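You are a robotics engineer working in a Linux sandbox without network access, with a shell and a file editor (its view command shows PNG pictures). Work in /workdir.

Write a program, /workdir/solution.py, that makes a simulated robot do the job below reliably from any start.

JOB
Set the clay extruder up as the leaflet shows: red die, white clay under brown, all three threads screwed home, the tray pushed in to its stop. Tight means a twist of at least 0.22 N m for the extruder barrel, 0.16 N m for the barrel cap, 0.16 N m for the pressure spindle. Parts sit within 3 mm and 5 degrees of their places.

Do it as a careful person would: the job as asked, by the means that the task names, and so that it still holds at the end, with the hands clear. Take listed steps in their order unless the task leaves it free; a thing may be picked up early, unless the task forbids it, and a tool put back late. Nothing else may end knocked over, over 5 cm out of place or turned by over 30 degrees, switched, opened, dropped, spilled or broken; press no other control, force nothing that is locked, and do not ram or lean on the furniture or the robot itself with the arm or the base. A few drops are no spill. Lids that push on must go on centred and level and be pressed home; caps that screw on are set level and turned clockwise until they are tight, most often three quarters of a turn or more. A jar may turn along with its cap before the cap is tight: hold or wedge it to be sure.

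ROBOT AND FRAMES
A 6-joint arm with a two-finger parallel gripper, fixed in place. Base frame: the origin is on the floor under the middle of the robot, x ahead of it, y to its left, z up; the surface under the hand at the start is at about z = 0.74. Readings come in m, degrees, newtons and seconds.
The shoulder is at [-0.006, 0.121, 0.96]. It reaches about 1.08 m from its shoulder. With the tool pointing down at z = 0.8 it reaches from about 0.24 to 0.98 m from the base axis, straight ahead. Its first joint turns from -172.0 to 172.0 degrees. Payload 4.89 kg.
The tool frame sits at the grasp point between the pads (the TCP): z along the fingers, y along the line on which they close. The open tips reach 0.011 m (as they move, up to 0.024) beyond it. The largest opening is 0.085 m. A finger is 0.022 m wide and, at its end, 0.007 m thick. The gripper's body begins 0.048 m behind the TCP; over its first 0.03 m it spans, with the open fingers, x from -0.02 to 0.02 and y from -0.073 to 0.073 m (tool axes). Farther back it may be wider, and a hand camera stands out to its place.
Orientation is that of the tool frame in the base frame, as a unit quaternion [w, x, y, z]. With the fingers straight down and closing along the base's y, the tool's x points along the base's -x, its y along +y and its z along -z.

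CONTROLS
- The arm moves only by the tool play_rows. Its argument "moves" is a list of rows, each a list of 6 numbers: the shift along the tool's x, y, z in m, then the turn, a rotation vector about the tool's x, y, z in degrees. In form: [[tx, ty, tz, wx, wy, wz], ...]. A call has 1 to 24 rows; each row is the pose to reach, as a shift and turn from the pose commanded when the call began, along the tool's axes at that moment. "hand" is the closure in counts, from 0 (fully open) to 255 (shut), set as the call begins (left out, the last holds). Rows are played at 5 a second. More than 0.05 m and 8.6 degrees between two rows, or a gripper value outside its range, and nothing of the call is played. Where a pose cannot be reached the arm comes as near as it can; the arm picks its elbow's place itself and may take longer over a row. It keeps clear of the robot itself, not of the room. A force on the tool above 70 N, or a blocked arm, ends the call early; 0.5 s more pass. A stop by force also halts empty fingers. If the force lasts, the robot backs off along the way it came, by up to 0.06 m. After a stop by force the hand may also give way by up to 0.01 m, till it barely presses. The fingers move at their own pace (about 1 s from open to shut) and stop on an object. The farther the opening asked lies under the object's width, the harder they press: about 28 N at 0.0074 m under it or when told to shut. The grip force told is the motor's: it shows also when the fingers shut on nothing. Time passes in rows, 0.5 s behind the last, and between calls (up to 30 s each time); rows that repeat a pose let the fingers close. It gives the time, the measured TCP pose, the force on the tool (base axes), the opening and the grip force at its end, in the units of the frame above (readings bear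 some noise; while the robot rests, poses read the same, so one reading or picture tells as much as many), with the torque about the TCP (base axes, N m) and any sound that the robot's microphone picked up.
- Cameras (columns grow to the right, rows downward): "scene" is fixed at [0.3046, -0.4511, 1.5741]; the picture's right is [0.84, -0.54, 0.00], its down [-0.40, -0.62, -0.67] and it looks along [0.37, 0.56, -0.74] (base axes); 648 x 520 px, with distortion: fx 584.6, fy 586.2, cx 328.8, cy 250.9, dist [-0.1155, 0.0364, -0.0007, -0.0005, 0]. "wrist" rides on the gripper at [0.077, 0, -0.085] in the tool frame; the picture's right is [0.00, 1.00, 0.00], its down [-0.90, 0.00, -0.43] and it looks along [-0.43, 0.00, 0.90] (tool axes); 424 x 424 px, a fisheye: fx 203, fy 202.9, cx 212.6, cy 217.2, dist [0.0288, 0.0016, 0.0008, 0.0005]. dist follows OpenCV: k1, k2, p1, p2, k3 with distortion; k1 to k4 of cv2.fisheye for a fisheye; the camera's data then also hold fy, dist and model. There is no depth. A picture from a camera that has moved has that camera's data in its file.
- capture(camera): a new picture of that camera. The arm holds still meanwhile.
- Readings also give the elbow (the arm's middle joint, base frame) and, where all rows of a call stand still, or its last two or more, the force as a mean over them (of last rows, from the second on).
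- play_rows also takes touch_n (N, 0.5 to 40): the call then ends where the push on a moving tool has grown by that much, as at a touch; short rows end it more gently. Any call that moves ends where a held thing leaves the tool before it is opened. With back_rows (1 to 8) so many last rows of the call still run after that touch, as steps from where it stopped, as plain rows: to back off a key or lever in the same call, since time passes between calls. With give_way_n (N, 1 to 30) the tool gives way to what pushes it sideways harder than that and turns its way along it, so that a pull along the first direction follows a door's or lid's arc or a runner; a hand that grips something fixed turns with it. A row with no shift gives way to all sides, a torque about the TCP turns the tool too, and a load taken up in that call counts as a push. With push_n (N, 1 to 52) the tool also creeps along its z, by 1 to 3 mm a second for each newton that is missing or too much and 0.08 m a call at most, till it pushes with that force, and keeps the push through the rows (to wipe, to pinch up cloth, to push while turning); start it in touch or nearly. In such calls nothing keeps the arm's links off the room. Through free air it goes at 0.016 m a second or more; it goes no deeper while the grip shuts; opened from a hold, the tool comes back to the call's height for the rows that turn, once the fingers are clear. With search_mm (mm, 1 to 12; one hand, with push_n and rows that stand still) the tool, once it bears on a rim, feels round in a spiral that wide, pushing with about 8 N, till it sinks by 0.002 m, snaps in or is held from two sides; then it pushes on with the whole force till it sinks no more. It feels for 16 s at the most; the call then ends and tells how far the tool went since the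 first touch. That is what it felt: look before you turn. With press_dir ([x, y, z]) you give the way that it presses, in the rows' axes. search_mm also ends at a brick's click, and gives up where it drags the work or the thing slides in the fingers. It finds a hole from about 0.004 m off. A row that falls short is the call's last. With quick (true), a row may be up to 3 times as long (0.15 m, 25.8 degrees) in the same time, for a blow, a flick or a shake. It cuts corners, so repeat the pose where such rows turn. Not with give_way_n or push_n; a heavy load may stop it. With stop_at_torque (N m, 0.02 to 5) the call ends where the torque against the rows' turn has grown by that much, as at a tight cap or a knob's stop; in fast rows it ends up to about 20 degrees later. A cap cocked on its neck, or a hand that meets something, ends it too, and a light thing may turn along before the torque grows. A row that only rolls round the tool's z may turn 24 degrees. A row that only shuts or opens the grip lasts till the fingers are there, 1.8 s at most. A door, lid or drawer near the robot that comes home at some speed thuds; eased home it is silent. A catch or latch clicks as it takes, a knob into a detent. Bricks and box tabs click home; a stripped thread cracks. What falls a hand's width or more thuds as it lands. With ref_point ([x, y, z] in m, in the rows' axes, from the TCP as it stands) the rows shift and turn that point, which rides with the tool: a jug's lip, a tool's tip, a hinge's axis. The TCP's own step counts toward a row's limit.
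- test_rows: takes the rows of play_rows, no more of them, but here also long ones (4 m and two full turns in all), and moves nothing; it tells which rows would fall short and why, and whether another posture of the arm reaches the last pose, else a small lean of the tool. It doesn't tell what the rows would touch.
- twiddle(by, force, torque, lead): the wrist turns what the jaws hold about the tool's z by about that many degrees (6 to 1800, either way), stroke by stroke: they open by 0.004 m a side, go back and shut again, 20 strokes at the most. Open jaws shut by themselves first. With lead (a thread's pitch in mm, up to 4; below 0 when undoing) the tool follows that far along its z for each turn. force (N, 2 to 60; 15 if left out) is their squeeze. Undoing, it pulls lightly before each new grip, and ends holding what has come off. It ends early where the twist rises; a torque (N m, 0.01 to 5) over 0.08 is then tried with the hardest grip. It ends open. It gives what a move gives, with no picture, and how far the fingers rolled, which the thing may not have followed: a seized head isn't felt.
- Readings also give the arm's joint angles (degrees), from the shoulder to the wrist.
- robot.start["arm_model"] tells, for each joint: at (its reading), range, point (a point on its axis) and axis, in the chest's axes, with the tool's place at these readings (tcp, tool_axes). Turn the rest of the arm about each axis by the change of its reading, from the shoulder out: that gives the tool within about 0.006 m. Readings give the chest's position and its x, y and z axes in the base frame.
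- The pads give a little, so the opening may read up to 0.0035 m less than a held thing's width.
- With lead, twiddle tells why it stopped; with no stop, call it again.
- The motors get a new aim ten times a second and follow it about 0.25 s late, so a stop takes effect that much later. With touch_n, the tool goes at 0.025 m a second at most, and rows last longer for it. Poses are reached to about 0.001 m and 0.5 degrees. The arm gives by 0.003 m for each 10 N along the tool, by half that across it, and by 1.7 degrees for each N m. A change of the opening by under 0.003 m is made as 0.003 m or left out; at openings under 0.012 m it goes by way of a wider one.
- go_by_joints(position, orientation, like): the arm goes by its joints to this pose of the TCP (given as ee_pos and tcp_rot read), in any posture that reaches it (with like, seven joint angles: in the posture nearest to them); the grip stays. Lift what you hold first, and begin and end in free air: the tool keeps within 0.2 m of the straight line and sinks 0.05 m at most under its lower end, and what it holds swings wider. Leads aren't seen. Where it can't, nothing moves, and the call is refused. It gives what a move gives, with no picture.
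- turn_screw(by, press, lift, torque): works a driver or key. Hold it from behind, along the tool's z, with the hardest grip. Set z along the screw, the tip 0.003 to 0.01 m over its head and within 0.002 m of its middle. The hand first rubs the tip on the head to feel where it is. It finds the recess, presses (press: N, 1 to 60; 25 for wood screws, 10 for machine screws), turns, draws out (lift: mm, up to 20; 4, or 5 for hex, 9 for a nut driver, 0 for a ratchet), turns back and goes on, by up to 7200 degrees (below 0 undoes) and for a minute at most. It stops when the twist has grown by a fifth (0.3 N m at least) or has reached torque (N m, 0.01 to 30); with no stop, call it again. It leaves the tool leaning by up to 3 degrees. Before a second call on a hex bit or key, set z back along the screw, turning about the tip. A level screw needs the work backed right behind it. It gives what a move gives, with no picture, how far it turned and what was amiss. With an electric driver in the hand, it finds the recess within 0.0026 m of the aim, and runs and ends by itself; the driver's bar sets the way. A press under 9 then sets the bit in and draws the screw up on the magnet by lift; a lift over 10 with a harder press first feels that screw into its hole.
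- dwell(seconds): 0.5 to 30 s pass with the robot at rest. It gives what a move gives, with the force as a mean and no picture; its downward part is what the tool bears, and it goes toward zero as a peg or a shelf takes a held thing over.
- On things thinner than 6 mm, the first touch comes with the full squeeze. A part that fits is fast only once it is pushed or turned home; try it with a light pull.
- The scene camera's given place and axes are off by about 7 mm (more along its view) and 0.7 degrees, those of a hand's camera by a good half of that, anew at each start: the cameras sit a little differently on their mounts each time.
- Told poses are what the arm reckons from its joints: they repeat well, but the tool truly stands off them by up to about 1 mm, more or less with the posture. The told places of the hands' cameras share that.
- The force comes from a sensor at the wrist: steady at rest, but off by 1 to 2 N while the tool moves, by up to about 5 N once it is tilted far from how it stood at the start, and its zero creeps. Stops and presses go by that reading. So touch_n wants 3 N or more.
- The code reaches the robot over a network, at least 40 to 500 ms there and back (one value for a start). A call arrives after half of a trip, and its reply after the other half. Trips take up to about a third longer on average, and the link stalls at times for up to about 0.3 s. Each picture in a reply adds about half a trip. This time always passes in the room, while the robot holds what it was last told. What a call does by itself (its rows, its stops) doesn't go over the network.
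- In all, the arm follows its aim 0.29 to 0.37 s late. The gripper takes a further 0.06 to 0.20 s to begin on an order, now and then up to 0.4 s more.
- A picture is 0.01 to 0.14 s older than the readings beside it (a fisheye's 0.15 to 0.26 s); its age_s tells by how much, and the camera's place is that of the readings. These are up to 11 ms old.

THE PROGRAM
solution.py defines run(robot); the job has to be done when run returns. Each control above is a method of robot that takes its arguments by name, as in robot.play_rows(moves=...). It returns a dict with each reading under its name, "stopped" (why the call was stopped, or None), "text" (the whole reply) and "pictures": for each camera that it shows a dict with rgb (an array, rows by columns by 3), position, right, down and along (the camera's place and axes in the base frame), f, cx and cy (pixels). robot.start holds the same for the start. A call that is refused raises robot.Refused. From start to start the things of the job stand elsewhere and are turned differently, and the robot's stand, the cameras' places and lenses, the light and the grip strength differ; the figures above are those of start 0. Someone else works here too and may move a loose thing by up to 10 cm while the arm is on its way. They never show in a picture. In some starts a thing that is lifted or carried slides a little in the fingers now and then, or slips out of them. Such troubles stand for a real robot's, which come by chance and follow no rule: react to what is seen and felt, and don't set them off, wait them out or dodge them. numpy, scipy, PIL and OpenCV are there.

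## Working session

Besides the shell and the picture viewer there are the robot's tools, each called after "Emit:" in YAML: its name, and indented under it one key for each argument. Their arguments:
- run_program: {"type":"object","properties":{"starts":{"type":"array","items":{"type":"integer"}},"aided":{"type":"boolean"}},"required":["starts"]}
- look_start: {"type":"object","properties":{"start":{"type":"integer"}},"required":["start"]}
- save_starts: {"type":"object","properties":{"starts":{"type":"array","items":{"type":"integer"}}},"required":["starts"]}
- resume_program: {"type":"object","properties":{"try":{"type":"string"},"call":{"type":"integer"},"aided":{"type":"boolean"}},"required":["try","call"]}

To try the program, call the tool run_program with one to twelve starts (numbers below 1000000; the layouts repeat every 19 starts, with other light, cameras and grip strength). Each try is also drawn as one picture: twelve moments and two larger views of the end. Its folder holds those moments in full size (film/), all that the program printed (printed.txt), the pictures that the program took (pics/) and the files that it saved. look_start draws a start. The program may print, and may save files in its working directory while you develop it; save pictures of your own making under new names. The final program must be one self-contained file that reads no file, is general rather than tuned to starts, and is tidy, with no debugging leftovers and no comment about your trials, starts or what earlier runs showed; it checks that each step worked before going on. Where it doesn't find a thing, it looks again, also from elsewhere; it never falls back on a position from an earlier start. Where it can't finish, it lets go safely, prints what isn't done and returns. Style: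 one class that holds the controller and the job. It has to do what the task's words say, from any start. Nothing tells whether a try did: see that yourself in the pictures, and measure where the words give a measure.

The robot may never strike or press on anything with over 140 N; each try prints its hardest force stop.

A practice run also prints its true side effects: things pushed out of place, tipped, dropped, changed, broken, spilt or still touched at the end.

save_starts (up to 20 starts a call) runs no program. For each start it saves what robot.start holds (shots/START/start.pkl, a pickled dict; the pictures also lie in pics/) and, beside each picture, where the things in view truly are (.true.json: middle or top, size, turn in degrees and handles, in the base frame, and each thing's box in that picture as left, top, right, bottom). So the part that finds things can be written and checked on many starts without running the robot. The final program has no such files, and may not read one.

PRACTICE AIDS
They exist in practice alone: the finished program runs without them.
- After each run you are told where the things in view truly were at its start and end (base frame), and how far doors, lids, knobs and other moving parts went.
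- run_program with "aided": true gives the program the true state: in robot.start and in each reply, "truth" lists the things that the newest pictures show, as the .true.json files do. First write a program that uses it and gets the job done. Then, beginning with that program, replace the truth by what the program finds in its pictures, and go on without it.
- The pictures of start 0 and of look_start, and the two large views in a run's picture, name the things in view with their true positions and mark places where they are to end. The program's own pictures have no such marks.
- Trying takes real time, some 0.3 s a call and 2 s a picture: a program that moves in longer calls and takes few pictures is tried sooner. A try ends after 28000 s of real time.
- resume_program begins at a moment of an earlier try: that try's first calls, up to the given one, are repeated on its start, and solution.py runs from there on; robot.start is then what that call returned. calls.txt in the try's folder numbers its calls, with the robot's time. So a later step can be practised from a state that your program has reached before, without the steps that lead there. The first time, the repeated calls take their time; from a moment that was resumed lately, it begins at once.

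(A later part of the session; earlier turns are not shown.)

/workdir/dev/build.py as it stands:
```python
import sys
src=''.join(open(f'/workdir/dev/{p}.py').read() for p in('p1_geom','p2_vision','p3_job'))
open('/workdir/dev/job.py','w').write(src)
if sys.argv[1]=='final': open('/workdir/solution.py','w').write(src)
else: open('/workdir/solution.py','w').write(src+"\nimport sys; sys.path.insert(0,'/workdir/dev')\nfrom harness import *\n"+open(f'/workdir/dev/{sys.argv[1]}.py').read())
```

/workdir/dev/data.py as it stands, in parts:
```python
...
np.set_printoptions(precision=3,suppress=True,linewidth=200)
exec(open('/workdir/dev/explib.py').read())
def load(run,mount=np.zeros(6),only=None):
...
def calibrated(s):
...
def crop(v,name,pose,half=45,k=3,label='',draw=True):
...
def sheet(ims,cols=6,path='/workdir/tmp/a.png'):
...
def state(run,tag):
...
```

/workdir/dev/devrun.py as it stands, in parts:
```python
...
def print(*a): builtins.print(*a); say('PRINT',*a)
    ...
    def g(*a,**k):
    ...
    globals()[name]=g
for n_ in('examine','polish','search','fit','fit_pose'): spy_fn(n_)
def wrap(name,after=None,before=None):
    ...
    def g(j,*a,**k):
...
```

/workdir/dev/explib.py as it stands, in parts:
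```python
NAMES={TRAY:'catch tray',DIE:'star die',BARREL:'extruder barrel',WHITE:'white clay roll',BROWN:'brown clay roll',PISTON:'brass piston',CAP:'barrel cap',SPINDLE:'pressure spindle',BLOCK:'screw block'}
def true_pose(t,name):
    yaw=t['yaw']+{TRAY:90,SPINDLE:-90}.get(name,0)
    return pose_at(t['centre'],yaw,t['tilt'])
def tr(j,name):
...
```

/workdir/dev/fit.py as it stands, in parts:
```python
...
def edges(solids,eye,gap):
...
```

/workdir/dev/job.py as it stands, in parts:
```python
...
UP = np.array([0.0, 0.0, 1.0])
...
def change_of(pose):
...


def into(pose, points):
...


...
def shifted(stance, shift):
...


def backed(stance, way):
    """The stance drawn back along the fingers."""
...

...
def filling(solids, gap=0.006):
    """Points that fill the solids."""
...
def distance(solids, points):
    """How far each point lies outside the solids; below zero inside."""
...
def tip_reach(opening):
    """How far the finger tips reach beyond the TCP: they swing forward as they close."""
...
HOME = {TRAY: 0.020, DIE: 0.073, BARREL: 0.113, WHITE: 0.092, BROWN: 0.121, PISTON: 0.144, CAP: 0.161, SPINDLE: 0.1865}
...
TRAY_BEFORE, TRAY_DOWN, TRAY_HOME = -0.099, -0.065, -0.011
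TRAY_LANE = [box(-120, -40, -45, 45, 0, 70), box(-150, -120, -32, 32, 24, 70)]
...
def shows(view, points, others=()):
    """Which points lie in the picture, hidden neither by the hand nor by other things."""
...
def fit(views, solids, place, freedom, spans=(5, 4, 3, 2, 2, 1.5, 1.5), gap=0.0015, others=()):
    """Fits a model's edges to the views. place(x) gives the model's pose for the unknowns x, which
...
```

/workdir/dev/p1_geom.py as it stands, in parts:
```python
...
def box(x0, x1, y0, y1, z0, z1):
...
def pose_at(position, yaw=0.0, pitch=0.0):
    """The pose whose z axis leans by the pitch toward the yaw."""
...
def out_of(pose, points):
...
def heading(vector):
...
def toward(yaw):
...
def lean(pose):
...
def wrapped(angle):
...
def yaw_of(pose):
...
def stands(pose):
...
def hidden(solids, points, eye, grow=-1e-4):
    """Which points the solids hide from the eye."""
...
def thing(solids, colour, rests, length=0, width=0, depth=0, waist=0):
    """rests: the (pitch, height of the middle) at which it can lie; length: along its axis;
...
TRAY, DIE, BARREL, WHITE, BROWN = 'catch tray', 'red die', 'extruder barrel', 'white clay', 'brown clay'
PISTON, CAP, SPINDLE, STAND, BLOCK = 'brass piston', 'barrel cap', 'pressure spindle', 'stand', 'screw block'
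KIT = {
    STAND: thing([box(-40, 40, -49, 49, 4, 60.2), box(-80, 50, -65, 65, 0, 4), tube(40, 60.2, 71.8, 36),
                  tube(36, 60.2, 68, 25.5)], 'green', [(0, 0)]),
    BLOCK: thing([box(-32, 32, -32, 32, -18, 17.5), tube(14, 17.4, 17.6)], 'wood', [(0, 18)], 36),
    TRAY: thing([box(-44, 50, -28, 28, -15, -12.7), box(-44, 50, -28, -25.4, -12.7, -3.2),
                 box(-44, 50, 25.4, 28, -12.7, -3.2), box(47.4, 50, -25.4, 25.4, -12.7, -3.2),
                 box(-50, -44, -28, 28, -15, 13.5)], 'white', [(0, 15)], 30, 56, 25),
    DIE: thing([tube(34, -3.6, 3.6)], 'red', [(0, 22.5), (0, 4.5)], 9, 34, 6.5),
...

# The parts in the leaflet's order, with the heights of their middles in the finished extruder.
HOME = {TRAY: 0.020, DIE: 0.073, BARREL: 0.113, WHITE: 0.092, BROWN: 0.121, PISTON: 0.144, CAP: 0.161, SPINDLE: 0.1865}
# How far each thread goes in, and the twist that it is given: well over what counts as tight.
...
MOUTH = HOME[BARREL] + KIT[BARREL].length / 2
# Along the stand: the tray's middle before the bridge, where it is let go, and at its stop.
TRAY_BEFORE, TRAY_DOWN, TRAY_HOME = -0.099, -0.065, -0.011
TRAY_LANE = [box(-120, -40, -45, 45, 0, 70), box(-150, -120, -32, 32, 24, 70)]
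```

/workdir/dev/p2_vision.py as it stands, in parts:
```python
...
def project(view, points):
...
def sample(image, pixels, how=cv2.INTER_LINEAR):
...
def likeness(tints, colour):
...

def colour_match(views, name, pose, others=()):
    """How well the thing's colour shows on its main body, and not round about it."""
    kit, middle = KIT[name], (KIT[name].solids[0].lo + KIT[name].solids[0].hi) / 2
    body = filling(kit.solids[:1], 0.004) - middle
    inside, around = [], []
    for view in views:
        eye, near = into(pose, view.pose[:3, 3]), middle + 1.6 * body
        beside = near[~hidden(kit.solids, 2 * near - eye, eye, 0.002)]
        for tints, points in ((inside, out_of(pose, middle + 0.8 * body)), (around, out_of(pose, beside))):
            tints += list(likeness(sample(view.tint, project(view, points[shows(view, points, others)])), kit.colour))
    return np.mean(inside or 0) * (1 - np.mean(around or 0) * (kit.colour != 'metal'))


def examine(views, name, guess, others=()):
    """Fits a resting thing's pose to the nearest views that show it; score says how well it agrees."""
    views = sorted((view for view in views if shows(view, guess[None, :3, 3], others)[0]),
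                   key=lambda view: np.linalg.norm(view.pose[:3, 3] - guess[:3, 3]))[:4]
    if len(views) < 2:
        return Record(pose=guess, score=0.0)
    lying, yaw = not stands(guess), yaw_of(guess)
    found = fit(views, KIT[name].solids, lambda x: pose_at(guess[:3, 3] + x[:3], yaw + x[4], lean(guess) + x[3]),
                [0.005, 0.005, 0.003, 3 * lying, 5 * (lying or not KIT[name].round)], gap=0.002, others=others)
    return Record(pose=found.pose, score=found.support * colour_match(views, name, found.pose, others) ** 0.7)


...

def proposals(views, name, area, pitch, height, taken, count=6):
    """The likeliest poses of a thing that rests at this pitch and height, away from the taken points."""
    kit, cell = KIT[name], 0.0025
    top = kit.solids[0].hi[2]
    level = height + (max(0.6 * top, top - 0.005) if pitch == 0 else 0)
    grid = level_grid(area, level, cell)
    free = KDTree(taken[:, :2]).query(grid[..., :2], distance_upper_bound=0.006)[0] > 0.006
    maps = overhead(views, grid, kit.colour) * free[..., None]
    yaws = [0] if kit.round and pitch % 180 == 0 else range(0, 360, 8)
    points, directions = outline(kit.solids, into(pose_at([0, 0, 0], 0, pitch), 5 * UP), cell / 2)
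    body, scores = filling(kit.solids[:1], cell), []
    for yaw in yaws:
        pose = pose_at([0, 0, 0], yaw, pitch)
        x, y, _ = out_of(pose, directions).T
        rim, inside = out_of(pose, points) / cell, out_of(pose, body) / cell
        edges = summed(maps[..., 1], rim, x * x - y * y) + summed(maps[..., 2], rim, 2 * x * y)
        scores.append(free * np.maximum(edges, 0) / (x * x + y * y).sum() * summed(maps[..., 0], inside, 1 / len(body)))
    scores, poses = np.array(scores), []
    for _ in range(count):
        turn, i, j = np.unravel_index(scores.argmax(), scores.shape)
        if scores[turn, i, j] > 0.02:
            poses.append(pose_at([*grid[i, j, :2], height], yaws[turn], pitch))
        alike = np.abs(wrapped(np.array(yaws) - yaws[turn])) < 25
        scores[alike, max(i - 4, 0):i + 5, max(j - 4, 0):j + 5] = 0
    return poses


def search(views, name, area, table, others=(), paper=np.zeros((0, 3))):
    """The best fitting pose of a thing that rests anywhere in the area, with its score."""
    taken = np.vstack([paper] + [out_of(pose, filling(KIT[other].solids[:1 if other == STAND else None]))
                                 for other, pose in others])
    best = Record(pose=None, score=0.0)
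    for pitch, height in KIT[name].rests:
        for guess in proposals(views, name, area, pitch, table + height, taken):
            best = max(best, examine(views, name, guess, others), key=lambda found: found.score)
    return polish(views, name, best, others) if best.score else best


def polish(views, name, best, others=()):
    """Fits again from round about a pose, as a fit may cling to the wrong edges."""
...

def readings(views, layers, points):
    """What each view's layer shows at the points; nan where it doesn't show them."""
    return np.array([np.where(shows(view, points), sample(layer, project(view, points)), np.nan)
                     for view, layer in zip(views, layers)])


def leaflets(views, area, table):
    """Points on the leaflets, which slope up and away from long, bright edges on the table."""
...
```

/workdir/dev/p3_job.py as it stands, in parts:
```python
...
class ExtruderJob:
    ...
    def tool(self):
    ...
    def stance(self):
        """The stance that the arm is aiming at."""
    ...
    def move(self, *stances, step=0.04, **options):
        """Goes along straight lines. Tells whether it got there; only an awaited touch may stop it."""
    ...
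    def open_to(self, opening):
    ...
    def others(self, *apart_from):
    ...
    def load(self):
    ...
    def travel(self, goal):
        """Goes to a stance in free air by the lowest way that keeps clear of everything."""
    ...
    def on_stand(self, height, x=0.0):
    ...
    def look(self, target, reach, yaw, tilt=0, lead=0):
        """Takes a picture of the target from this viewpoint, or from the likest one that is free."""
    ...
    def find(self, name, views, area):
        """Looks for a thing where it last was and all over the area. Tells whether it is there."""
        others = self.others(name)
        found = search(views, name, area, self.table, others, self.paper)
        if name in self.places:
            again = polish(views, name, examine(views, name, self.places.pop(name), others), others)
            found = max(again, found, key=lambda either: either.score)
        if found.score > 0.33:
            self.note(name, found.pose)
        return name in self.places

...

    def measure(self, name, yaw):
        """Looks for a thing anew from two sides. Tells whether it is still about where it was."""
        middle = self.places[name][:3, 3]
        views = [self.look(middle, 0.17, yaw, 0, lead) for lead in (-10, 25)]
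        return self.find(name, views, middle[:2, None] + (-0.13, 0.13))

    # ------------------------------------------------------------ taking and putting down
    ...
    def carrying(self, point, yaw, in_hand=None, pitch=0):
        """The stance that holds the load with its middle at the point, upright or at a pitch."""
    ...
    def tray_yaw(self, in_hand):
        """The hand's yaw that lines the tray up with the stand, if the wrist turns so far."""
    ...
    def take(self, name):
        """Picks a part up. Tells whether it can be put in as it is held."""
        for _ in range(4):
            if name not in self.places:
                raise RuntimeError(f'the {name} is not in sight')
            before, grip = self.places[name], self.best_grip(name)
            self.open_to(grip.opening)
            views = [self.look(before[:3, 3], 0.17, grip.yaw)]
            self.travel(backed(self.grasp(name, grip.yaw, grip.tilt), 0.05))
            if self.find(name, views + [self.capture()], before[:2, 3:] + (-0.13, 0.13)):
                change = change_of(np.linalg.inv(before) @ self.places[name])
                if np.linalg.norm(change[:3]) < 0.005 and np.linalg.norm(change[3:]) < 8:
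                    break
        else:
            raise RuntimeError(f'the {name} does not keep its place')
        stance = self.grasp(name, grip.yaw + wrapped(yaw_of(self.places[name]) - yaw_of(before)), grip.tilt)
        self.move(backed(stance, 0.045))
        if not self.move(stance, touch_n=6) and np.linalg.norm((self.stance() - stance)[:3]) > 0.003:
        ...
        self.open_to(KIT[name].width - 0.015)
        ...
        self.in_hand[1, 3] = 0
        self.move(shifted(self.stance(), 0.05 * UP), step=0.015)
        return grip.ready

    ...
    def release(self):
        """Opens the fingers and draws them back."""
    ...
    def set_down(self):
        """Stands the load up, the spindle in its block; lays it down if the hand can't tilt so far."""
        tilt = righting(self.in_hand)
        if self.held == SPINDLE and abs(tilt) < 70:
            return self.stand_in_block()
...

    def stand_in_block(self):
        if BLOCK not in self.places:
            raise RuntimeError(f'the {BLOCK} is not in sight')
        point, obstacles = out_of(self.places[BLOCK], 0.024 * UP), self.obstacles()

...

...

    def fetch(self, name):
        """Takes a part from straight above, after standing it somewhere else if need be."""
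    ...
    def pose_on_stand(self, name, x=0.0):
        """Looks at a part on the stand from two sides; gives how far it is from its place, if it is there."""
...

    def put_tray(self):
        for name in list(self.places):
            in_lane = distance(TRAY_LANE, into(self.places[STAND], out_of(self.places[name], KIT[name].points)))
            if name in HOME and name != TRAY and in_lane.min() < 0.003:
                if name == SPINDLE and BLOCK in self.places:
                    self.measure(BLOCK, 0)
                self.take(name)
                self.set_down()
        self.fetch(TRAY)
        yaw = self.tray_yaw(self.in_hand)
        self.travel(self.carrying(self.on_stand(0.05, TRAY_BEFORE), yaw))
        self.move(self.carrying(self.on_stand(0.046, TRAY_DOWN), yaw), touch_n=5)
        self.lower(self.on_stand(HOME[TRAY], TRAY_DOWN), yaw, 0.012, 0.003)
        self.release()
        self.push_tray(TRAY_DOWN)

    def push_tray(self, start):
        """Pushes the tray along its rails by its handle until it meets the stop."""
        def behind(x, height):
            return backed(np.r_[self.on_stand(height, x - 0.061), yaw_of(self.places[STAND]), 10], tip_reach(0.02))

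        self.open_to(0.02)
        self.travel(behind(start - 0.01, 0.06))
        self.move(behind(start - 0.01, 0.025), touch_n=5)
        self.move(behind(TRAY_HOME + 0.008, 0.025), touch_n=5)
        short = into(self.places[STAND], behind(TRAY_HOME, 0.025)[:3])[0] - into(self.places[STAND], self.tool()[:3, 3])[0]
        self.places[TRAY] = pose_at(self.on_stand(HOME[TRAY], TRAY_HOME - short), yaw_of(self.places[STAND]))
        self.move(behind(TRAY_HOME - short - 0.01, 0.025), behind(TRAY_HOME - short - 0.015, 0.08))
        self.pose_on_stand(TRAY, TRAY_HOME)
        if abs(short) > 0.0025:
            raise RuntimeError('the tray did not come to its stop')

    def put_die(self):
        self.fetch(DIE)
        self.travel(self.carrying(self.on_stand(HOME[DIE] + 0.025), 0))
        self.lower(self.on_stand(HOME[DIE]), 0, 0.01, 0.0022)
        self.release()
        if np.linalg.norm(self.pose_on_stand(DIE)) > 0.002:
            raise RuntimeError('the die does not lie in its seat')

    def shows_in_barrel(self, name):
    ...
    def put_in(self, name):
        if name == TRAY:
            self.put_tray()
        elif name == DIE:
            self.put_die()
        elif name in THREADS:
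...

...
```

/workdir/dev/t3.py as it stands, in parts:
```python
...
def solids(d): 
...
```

View /workdir/tmp/a.png

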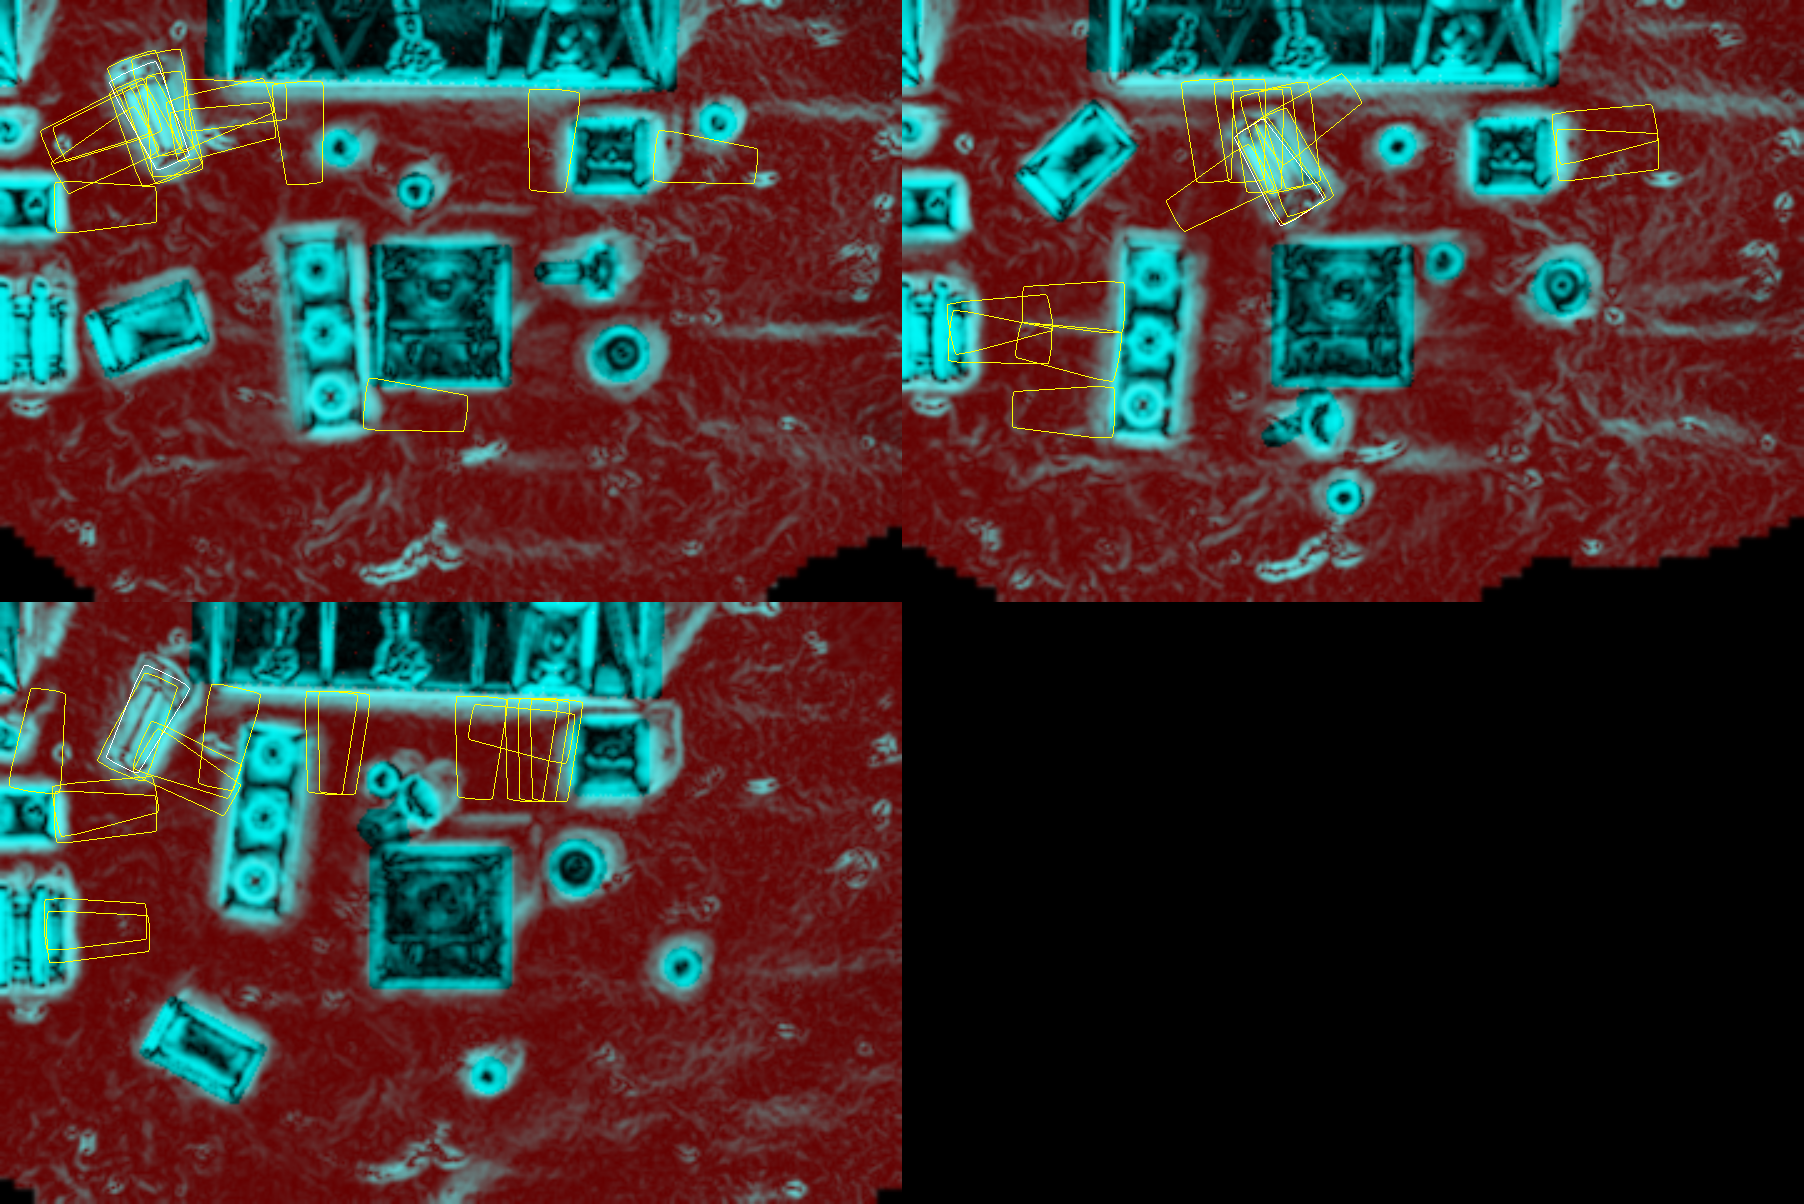

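```bash
cd /workdir/dev; python3 - <<'E'
p='p2_vision.py'; s=open(p).read()
s=s.replace('''    body, scores = filling(kit.solids[:1], cell), []
''','''    body, scores = filling(kit.solids[:1], cell), []
    if kit.round and pitch:
        shading = body[np.linspace(0, len(body) - 1, len(points)).astype(int)]
        points, directions = np.vstack([points, shading]), np.vstack([directions, 0 * shading + UP])
''')
open(p,'w').write(s)
E
python3 build.py final
export OMP_NUM_THREADS=1; python3 t19.py "[(.04,.6,0,12),(.02,.6,0,12)]" > ../tmp/o1 & python3 t19.py "[(.03,.6,0,12),(.03,.6,3,12)]" > ../tmp/o2; wait; cat ../tmp/o1 ../tmp/o2
```

```text
(0.04, 0.6, 0, 12) [(7, 9), (0, 6), (0, 4), (0, 4), (0, 6), (0, 3), (0, 8), (0, 2), (0, 5), (0, 2), (5, 1)]
(0.02, 0.6, 0, 12) [(10, 9), (0, 3), (0, 4), (0, 5), (0, 8), (1, 5), (2, 5), (0, 2), (0, 3), (0, 2), (3, 11)]
(0.03, 0.6, 0, 12) [(9, 9), (0, 3), (0, 4), (0, 4), (0, 6), (0, 5), (2, 5), (0, 2), (0, 5), (0, 2), (6, 3)]
(0.03, 0.6, 3, 12) [(9, 9), (0, 6), (0, 2), (0, 5), (0, 9), (0, 5), (2, 3), (0, 3), (0, 3), (0, 2), (8, 1)]
```

```bash
cd /workdir/dev; python3 - <<'E'
p='p2_vision.py'; s=open(p).read()
a=s.index("def search("); b=s.index("def readings")
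s=s[:a]+'''def refine(views, name, guess, others=()):
    """Fits from the guess and again from round about it, as a fit may cling to the wrong edges."""
    best = examine(views, name, guess, others)
    changes = np.diag((0.005, 0.006, 6))[:2 if KIT[name].round and stands(guess) else 3]
    changes = [*changes, *-changes]
    for scale in (1.8, 1):
        middle, yaw = np.r_[best.pose[:2, 3], guess[2, 3]], yaw_of(best.pose)
        for along, across, turn in scale * np.array(changes):
            other = pose_at(middle + along * toward(yaw) + across * toward(yaw + 90), yaw + turn, lean(guess))
            best = max(best, examine(views, name, other, others), key=lambda found: found.score)
    return best


def search(views, name, area, table, others=(), paper=np.zeros((0, 3))):
    """The best fitting pose of a thing that rests anywhere in the area, with its score."""
    taken = np.vstack([paper] + [out_of(pose, filling(KIT[other].solids[:1 if other == STAND else None]))
                                 for other, pose in others])
    guesses = [guess for pitch, height in KIT[name].rests
               for guess in proposals(views, name, area, pitch, table + height, taken)]
    guesses.sort(key=lambda guess: -examine(views, name, guess, others).score)
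    return max((refine(views, name, guess, others) for guess in guesses[:2]),
               key=lambda found: found.score, default=Record(pose=None, score=0.0))


'''+s[b:]
s=s.replace("def proposals(views, name, area, pitch, height, taken, count=6):","def proposals(views, name, area, pitch, height, taken):")
s=s.replace("    for _ in range(count):\n        turn, i, j","    for _ in range(4 if len(yaws) == 1 else 12):\n        turn, i, j")
s=s.replace('''    return Record(pose=found.pose, score=found.support * colour_match(views, name, found.pose, others) ** 0.7)''','''    resting = np.exp(-(found.x[2] / 0.009) ** 4 - (found.x[3] / 16) ** 4)
    return Record(pose=found.pose, score=found.support * resting * colour_match(views, name, found.pose, others) ** 0.7)''')
open(p,'w').write(s)
p='p3_job.py'; s=open(p).read()
s=s.replace("polish(views, name, examine(views, name, self.places.pop(name), others), others)","refine(views, name, self.places.pop(name), others)")
open(p,'w').write(s)
p='p1_geom.py'; s=open(p).read()
s=s.replace('''thing([box(-44, 50, -28, 28, -15, -12.7), box(-44, 50, -28, -25.4, -12.7, -3.2),
                 box(-44, 50, 25.4, 28, -12.7, -3.2), box(47.4, 50, -25.4, 25.4, -12.7, -3.2),
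                 box(-50, -44, -28, 28, -15, 13.5)], 'white', [(0, 15)], 30, 56, 25)''','''thing([box(-32, 62, -28, 28, -15, -12.7), box(-32, 62, -28, -25.4, -12.7, -3.2),
                 box(-32, 62, 25.4, 28, -12.7, -3.2), box(59.4, 62, -25.4, 25.4, -12.7, -3.2),
                 box(-38, -32, -28, 28, -15, 13.5)], 'white', [(0, 15)], 30, 56, 27)''')
s=s.replace("TRAY_BEFORE, TRAY_DOWN, TRAY_HOME = -0.099, -0.065, -0.011","TRAY_BEFORE, TRAY_DOWN, TRAY_HOME = -0.11, -0.065, -0.023")
s=s.replace("# Along the stand: the tray's middle before the bridge, where it is let go, and at its stop.","# Along the stand: the tray's centre of mass before the bridge, where it is let go, and at its stop.")
s=s.replace("TRAY_LANE = [box(-120, -40, -45, 45, 0, 70), box(-150, -120, -32, 32, 24, 70)]","TRAY_LANE = [box(-106, -40, -45, 45, 0, 70), box(-150, -106, -32, 32, 24, 70)]")
open(p,'w').write(s)
p='explib.py'; s=open(p).read()
s=s.replace("    return pose_at(t['centre'],yaw,t['tilt'])","    return pose_at(np.array(t['centre'])-0.012*toward(yaw)*(name==TRAY),yaw,t['tilt'])")
open(p,'w').write(s)
E
sed -i "s/'polish'/'refine'/g" devrun.py
python3 build.py final
cat > t9.py <<'E'
from data import *
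for s in map(int,sys.argv[1:]):
    if s==1: j=state('017_start1','catchtra'); W,T=load('017_start1',j.mount,only=(3,5,21,24,26,28,30,32,34)); S=j.places[STAND]
    else: V,T,o=calibrated(s); W=V[:1]+V[8:]; S=o.pose
    c=S[:3,3].copy(); 
    area=[(c[0]-.3,c[0]+.3),(c[1]-.46,c[1]+.5)]; t=time.time(); line=f'{s} '; O=[(STAND,S)]
    L=leaflets(W,[(c[0]+.08,c[0]+.4),(c[1]-.9,c[1]+.9)],c[2])
    for n in [BLOCK,TRAY,DIE,WHITE,BROWN,PISTON,CAP,SPINDLE,BARREL]:
        f=search(W,n,area,c[2],O,L); g=search(W,n,area,c[2],O+[(n,f.pose)],L) if n in(BARREL,) else Record(score=0)
        O.append((n,f.pose))
        P=true_pose(T[NAMES[n]],n); e=(f.pose[:3,3]-P[:3,3])*1000; ang=np.degrees(np.arccos(min(1,f.pose[:3,2]@P[:3,2]))) if n!=TRAY else wrapped(heading(f.pose[:3,0])-heading(P[:3,0]))
        line+=f'|{n.split()[-1][:4]} {f.score:.2f} {np.linalg.norm(e):.1f} {ang:.0f}'
    print(line,f'false {g.score:.2f} {time.time()-t:.0f}s',flush=True)
E
export OMP_NUM_THREADS=1; python3 t9.py 19 20 21 22 23 1 > ../tmp/o1 & python3 t9.py 24 25 26 27 28 > ../tmp/o2; wait; cat ../tmp/o1 ../tmp/o2
```

```text
19 |bloc 0.87 1.0 0|tray 0.50 1.3 -0|die 0.77 1.5 0|clay 0.59 1.0 0|clay 0.89 1.3 0|pist 0.78 1.9 0|cap 0.65 1.2 0|spin 0.54 1.0 0|barr 0.60 1.0 3 false 0.21 39s
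20 |bloc 0.88 1.1 0|tray 0.51 1.4 -0|die 0.82 1.6 0|clay 0.46 1.4 0|clay 0.86 0.8 0|pist 0.63 2.2 0|cap 0.56 1.5 0|spin 0.50 1.1 138|barr 0.61 1.7 0 false 0.21 39s
21 |bloc 0.79 2.1 0|tray 0.55 2.2 -0|die 0.77 1.7 0|clay 0.57 1.6 0|clay 0.82 2.6 0|pist 0.68 1.2 0|cap 0.65 1.7 0|spin 0.41 1.4 1|barr 0.59 1.9 1 false 0.19 38s
22 |bloc 0.62 1.2 0|tray 0.57 2.9 1|die 0.69 1.7 0|clay 0.53 0.7 0|clay 0.57 0.6 0|pist 0.64 0.2 0|cap 0.54 1.1 0|spin 0.43 1.4 2|barr 0.56 1.4 1 false 0.18 38s
23 |bloc 0.87 0.7 0|tray 0.67 0.3 0|die 0.88 1.0 0|clay 0.65 0.7 0|clay 0.87 1.1 0|pist 0.68 1.1 0|cap 0.68 1.0 0|spin 0.50 0.8 2|barr 0.60 1.6 2 false 0.23 42s
1 |bloc 0.79 0.8 0|tray 0.56 1.2 -0|die 0.83 1.5 0|clay 0.47 0.8 0|clay 0.82 1.9 0|pist 0.79 1.3 0|cap 0.66 1.5 0|spin 0.56 0.9 136|barr 0.66 2.0 0 false 0.23 44s
24 |bloc 0.70 1.3 0|tray 0.60 31.6 -180|die 0.60 1.4 0|clay 0.52 0.6 0|clay 0.68 1.5 0|pist 0.68 1.1 0|cap 0.60 1.5 0|spin 0.49 0.6 1|barr 0.56 2.3 1 false 0.20 38s
25 |bloc 0.86 2.1 0|tray 0.49 1.5 1|die 0.69 2.9 0|clay 0.47 2.3 0|clay 0.59 1.3 0|pist 0.62 2.9 0|cap 0.67 2.1 0|spin 0.42 4.6 1|barr 0.64 4.9 1 false 0.30 38s
26 |bloc 0.69 0.6 0|tray 0.52 2.7 -0|die 0.76 1.5 0|clay 0.64 3.0 0|clay 0.70 2.1 0|pist 0.58 1.8 0|cap 0.52 1.1 0|spin 0.53 1.5 28|barr 0.48 1.4 1 false 0.17 38s
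27 |bloc 0.81 1.6 0|tray 0.66 1.5 -0|die 0.82 1.2 0|clay 0.59 2.0 0|clay 0.80 1.7 0|pist 0.69 1.1 0|cap 0.62 2.3 0|spin 0.43 1.6 4|barr 0.55 1.8 1 false 0.18 39s
28 |bloc 0.62 2.2 0|tray 0.63 4.6 1|die 0.68 3.2 0|clay 0.60 1.9 0|clay 0.61 1.3 0|pist 0.72 0.7 0|cap 0.57 1.8 0|spin 0.49 2.1 3|barr 0.65 3.4 1 false 0.18 41s
```

```bash
cd /workdir/dev; cat > t21.py <<'E'
from data import *
ims=[]
def both(W,P,O,tag):
    Fl=pose_at(out_of(P,np.array([.024,0,0])),yaw_of(P)+180); out=[]
    for g in (P,Fl):
        f=refine(W,TRAY,g,O); W4=sorted((v for v in W if shows(v,g[None,:3,3],O)[0]),key=lambda v:np.linalg.norm(v.pose[:3,3]-g[:3,3]))[:4]
        h=fit([*W4],[box(-38,-32,-28,28,0,13.5)],lambda x:f.pose,[1e-6],spans=(1.5,),gap=.002,others=O).support
        out+=[round(f.score,2),round(h,2),(1000*into(g,f.pose[:3,3])).round()]
        if tag in (24,'c1','c2'): ims.extend(crop(v,TRAY,f.pose,70,2,f'{tag} {f.score:.2f}') for v in W4[:2])
    print(tag,*out)
for s in range(19,29):
    V,T,o=calibrated(s); both(V[:1]+V[8:],true_pose(T[NAMES[TRAY]],TRAY),[(STAND,o.pose)],s)
j=state('017_start1','catchtra')
for tag,only in (('c1',(37,39)),('c2',(73,75))):
    W,T=load('017_start1',j.mount,only=only); both(W,true_pose(T[NAMES[TRAY]],TRAY),[(STAND,j.places[STAND])],tag)
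sheet(ims,4)
E
python3 t21.py
```

```text
19 0.5 0.79 [1. 1. 1.] 0.41 0.39 [ 0. -4. -2.]
20 0.49 0.66 [-0. -0. -1.] 0.4 0.28 [ 5. -3.  3.]
21 0.55 0.63 [-1. -1.  2.] 0.46 0.34 [2. 1. 1.]
22 0.58 0.6 [2. 2. 1.] 0.56 0.53 [-3. -2.  1.]
23 0.67 0.79 [-0.  0. -0.] 0.61 0.55 [ 1. -0. -2.]
24 0.65 0.49 [ 1. -1. -2.] 0.6 0.48 [-8.  1. -2.]
25 0.48 0.68 [-0. -1.  1.] 0.44 0.41 [-4.  0.  3.]
26 0.52 0.55 [ 3.  1. -1.] 0.45 0.24 [-9. -1. -2.]
27 0.66 0.7 [-1.  0.  0.] 0.55 0.4 [ 1. -0.  0.]
28 0.63 0.73 [-3.  3.  1.] 0.46 0.45 [ 4. -4. -0.]
c1 0.56 0.75 [-1. -0.  0.] 0.45 0.3 [-8.  1.  0.]
c2 0.46 0.37 [-0.  0.  3.] 0.43 0.0 [-1. -1.  5.]
```

View /workdir/tmp/a.png

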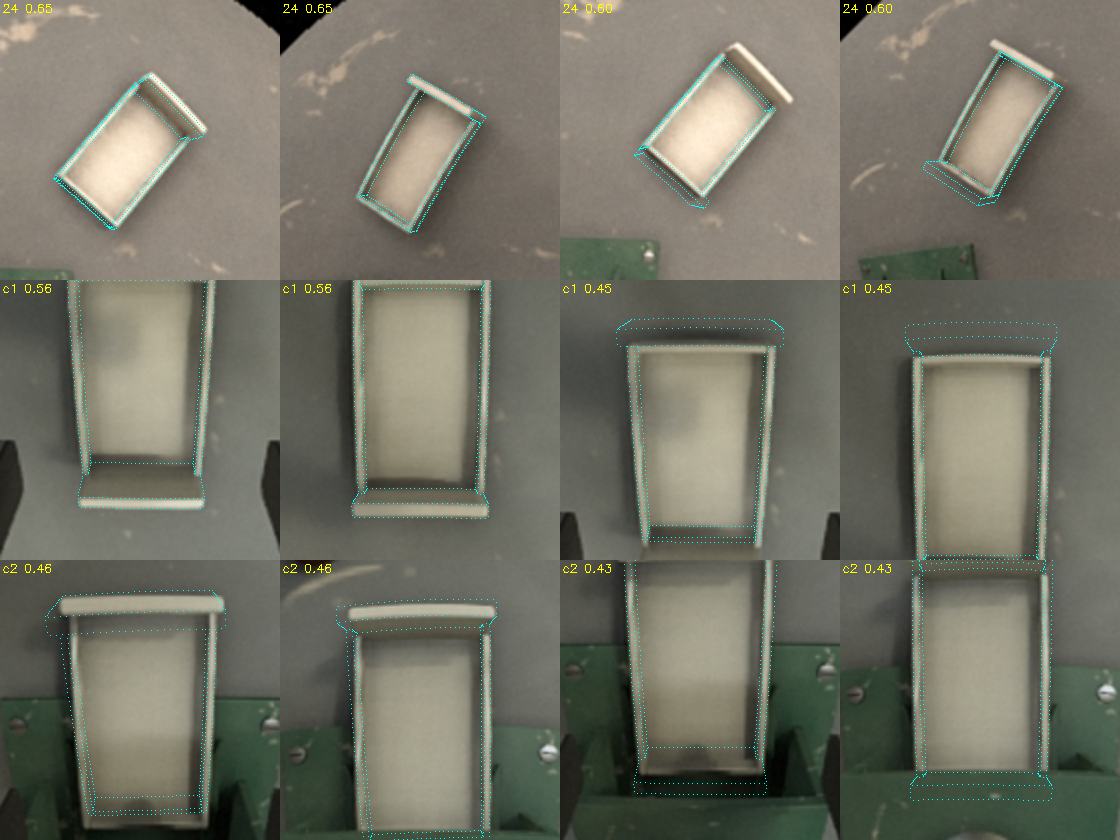

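```bash
cd /workdir/dev; python3 - <<'E'
p='p2_vision.py'; s=open(p).read()
a=s.index("def colour_match("); b=s.index("def examine")
s=s[:a]+'''def colour_at(views, points, colour, others=()):
    """How well the colour shows at the points."""
    tints = np.vstack([sample(view.tint, project(view, points[shows(view, points, others)])) for view in views])
    return likeness(tints, colour).sum() / max(len(tints), 1)


def colour_match(views, name, pose, others=()):
    """How well the thing's colour shows on its main body, and not round about it."""
    kit, middle = KIT[name], (KIT[name].solids[0].lo + KIT[name].solids[0].hi) / 2
    body = filling(kit.solids[:1], 0.004) - middle
    match = colour_at(views, out_of(pose, middle + 0.8 * body), kit.colour, others)
    if name == TRAY:
        match *= 0.4 + 0.6 * colour_at(views, out_of(pose, HANDLE_TOP), kit.colour, others)
    around = []
    for view in views if kit.colour != 'metal' else []:
        eye, near = into(pose, view.pose[:3, 3]), middle + 1.6 * body
        beside = near[~hidden(kit.solids, 2 * near - eye, eye, 0.002)]
        around.append(colour_at([view], out_of(pose, beside), kit.colour, others))
    return match * (1 - np.mean(around or 0))


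'''+s[b:]
s=s.replace('''    guesses.sort(key=lambda guess: -examine(views, name, guess, others).score)
''','''    if name == TRAY:
        guesses += [guess @ pose_at([0.024, 0, 0], 180) for guess in guesses]
    guesses.sort(key=lambda guess: -examine(views, name, guess, others).score)
''')
open(p,'w').write(s)
p='p1_geom.py'; s=open(p).read()
s=s.replace("\n# The parts in the leaflet's order","HANDLE_TOP = filling([box(-36, -34, -24, 24, 13, 13)])\n\n# The parts in the leaflet's order")
open(p,'w').write(s)
E
python3 build.py final; python3 t21.py
```

```text
19 0.47 0.79 [1. 1. 1.] 0.36 0.44 [ 0. -4. -3.]
20 0.47 0.66 [-0. -0. -1.] 0.36 0.28 [ 5. -3.  3.]
21 0.55 0.63 [-1. -1.  2.] 0.35 0.33 [2. 1. 1.]
22 0.55 0.6 [2. 2. 1.] 0.45 0.53 [-3. -2.  1.]
23 0.63 0.79 [-0.  0. -0.] 0.56 0.55 [ 1. -0. -2.]
24 0.62 0.49 [ 1. -1. -2.] 0.48 0.55 [-2.  1. -2.]
25 0.46 0.68 [-0. -1.  1.] 0.37 0.28 [3. 0. 4.]
26 0.5 0.55 [ 3.  1. -1.] 0.33 0.34 [-3. -0. -2.]
27 0.64 0.7 [-1.  0.  0.] 0.46 0.4 [ 1. -0.  0.]
28 0.62 0.73 [-3.  3.  1.] 0.29 0.45 [ 4. -4. -0.]
c1 0.54 0.75 [-1. -0.  0.] 0.33 0.38 [6. 1. 0.]
c2 0.37 0.26 [1. 0. 2.] 0.23 0.0 [-1. -1.  5.]
```

```bash
cd /workdir/dev; python3 - <<'E'
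p='p3_job.py'; s=open(p).read()
a=s.index("    def put_tray("); b=s.index("    def put_die")
s=s[:a]+'''    def put_tray(self):
        for name, pose in self.others(STAND, BLOCK, TRAY):
            if distance(TRAY_LANE, into(self.places[STAND], out_of(pose, KIT[name].points))).min() < 0.003:
                self.take(name)
                self.set_down()
        if not self.tray_on_rails():
            self.fetch(TRAY)
            yaw = self.tray_yaw(self.in_hand)
            self.travel(self.carrying(self.on_stand(0.048, TRAY_BEFORE), yaw))
            if not self.move(self.carrying(self.on_stand(0.044, TRAY_DOWN), yaw), touch_n=5):
                raise RuntimeError('the tray met something before the bridge')
            self.move(self.carrying(self.on_stand(HOME[TRAY] - 0.002, TRAY_DOWN), yaw), touch_n=4)
            self.release()
        self.push_tray()

    def tray_on_rails(self):
        if TRAY not in self.places:
            return False
        x, y, _, _, _, turn = change_of(np.linalg.inv(self.places[STAND]) @ self.places[TRAY])
        return -0.1 < x < 0 and abs(y) < 0.004 and abs(turn) < 4

    def push_tray(self):
        """Pushes the tray along its rails by its handle until it meets the stop."""
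        stand = self.places[STAND]

        def behind(x, height=0.025):
            return backed(np.r_[self.on_stand(height, x - 0.049), yaw_of(stand), 6], tip_reach(0.02))

        start = into(stand, self.places[TRAY][:3, 3])[0] - 0.008
        self.open_to(0.02)
        self.travel(behind(start, 0.06))
        self.move(behind(start), touch_n=5)
        self.move(behind(TRAY_HOME + 0.008), touch_n=6)
        end = TRAY_HOME + (self.tool()[:3, 3] - behind(TRAY_HOME)[:3]) @ stand[:3, 0]
        self.places[TRAY] = pose_at(self.on_stand(HOME[TRAY], end), yaw_of(stand))
        self.move(behind(end - 0.008), behind(end - 0.012, 0.08))
        self.pose_on_stand(TRAY, TRAY_HOME)
        if abs(end - TRAY_HOME) > 0.0025:
            raise RuntimeError('the tray did not come to its stop')

'''+s[b:]
s=s.replace('''        for _ in range(4):
            if name == SPINDLE and name in self.places and not stands(self.places[name]) and BLOCK in self.places:
                self.measure(BLOCK, 0)
            if self.take(name):''','''        for _ in range(4):
            if self.take(name):''')
s=s.replace('''        """Picks a part up. Tells whether it can be put in as it is held."""
''','''        """Picks a part up. Tells whether it can be put in as it is held."""
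        if name == SPINDLE and name in self.places and not stands(self.places[name]):
            self.measure(BLOCK)
''')
s=s.replace('''    def measure(self, name, yaw):
        """Looks for a thing anew from two sides. Tells whether it is still about where it was."""
        middle = self.places[name][:3, 3]
        views = [self.look(middle, 0.17, yaw, 0, lead) for lead in (-10, 25)]
        return self.find(name, views, middle[:2, None] + (-0.13, 0.13))
''','''    def measure(self, name):
        """Looks for a thing anew from close by."""
        if name in self.places:
            middle = self.places[name][:3, 3]
            views = [self.look(middle, 0.17, 0, 0, lead) for lead in (0, 28)]
            self.find(name, views, middle[:2, None] + (-0.13, 0.13))
        if name not in self.places:
            raise RuntimeError(f'the {name} is not in sight')
''')
s=s.replace('''        if BLOCK not in self.places:
            raise RuntimeError(f'the {BLOCK} is not in sight')
        point, obstacles = out_of''','''        point, obstacles = out_of''')
s=s.replace("if self.held == SPINDLE and abs(tilt) < 70:","if self.held == SPINDLE and BLOCK in self.places and abs(tilt) < 70:")
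s=s.replace('''        self.move(shifted(self.stance(), 0.05 * UP), step=0.015)
        return grip.ready''','''        nose = into(self.places[STAND], out_of(self.tool() @ self.in_hand, np.array([0.062, 0, 0])))
        if name == TRAY and np.abs(nose[:2]).max() < 0.05:
            lifted = shifted(self.stance(), 0.015 * UP)
            self.move(lifted, shifted(lifted, -(nose[0] + 0.055) * self.places[STAND][:3, 0]), touch_n=10)
        self.move(shifted(self.stance(), 0.05 * UP), step=0.015)
        return grip.ready''')
open(p,'w').write(s)
E
python3 build.py e5
```

```text
(no output)
```

Emit:
run_program:
  starts: [1]
  aided: true

```text
start 1: the program ran to its end; ended at 1047 s after 337 calls; force stops 0; side effects: none; picture: runs/018_start1/film.png
truly, at the start (base frame, m): star die middle [0.649, 0.201, 0.762], turned -98.0 degrees; white clay roll middle [0.687, 0.082, 0.754], turned 163.0 degrees; brown clay roll middle [0.392, -0.023, 0.754], turned -178.0 degrees; brass piston middle [0.501, -0.217, 0.748], turned -30.0 degrees; catch tray middle [0.417, 0.263, 0.755], turned 152.0 degrees; extruder barrel middle [0.747, 0.322, 0.762], turned 153.0 degrees; barrel cap middle [0.6, -0.111, 0.75], turned -7.0 degrees; pressure spindle middle [0.655, 0.068, 0.755], turned -126.0 degrees; roof beam middle [0.532, 0.427, 0.759], turned 0.0 degrees; roof beam middle [0.532, 0.465, 0.759], turned 0.0 degrees; ribbed drying board middle [0.532, 0.465, 0.747], turned -90.0 degrees; square die middle [0.586, 0.21, 0.762], turned -98.0 degrees; roof beam middle [0.532, 0.503, 0.759], turned 0.0 degrees; die board middle [0.649, 0.201, 0.749], turned -98.0 degrees; flat roof middle [0.655, 0.465, 0.75], turned -90.0 degrees
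truly, at the end (base frame, m): catch tray middle [0.554, 0.024, 0.76], turned -90.0 degrees; extruder barrel middle [0.565, 0.025, 0.853], turned 10.0 degrees; barrel cap middle [0.565, 0.025, 0.901], turned 122.0 degrees; pressure spindle middle [0.565, 0.025, 0.927], turned -5.0 degrees; roof beam middle [0.532, 0.427, 0.759], turned 0.0 degrees; roof beam middle [0.532, 0.465, 0.759], turned 0.0 degrees; ribbed drying board middle [0.532, 0.465, 0.747], turned -90.0 degrees; roof beam middle [0.532, 0.503, 0.759], turned 0.0 degrees; square die middle [0.586, 0.21, 0.762], turned -98.0 degrees; flat roof middle [0.655, 0.465, 0.75], turned -90.0 degrees; die board middle [0.649, 0.201, 0.749], turned -98.0 degrees; clay yard plinth middle [0.545, 0.67, 0.747], turned -90.0 degrees; clay cactus middle [0.735, 0.47, 0.774], turned -90.0 degrees; dome oven middle [0.685, 0.585, 0.76], turned -90.0 degrees; coil die middle [0.713, 0.193, 0.762], turned -98.0 degrees
red die: the red die does not go in
barrel cap: the barrel cap slipped out of the fingers
pressure spindle: the pressure spindle is tight but not home
pressure spindle: the pressure spindle is not in sight
pressure spindle: the pressure spindle is not in sight
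pressure spindle: the pressure spindle is not in sight
Not done: pressure spindle
```

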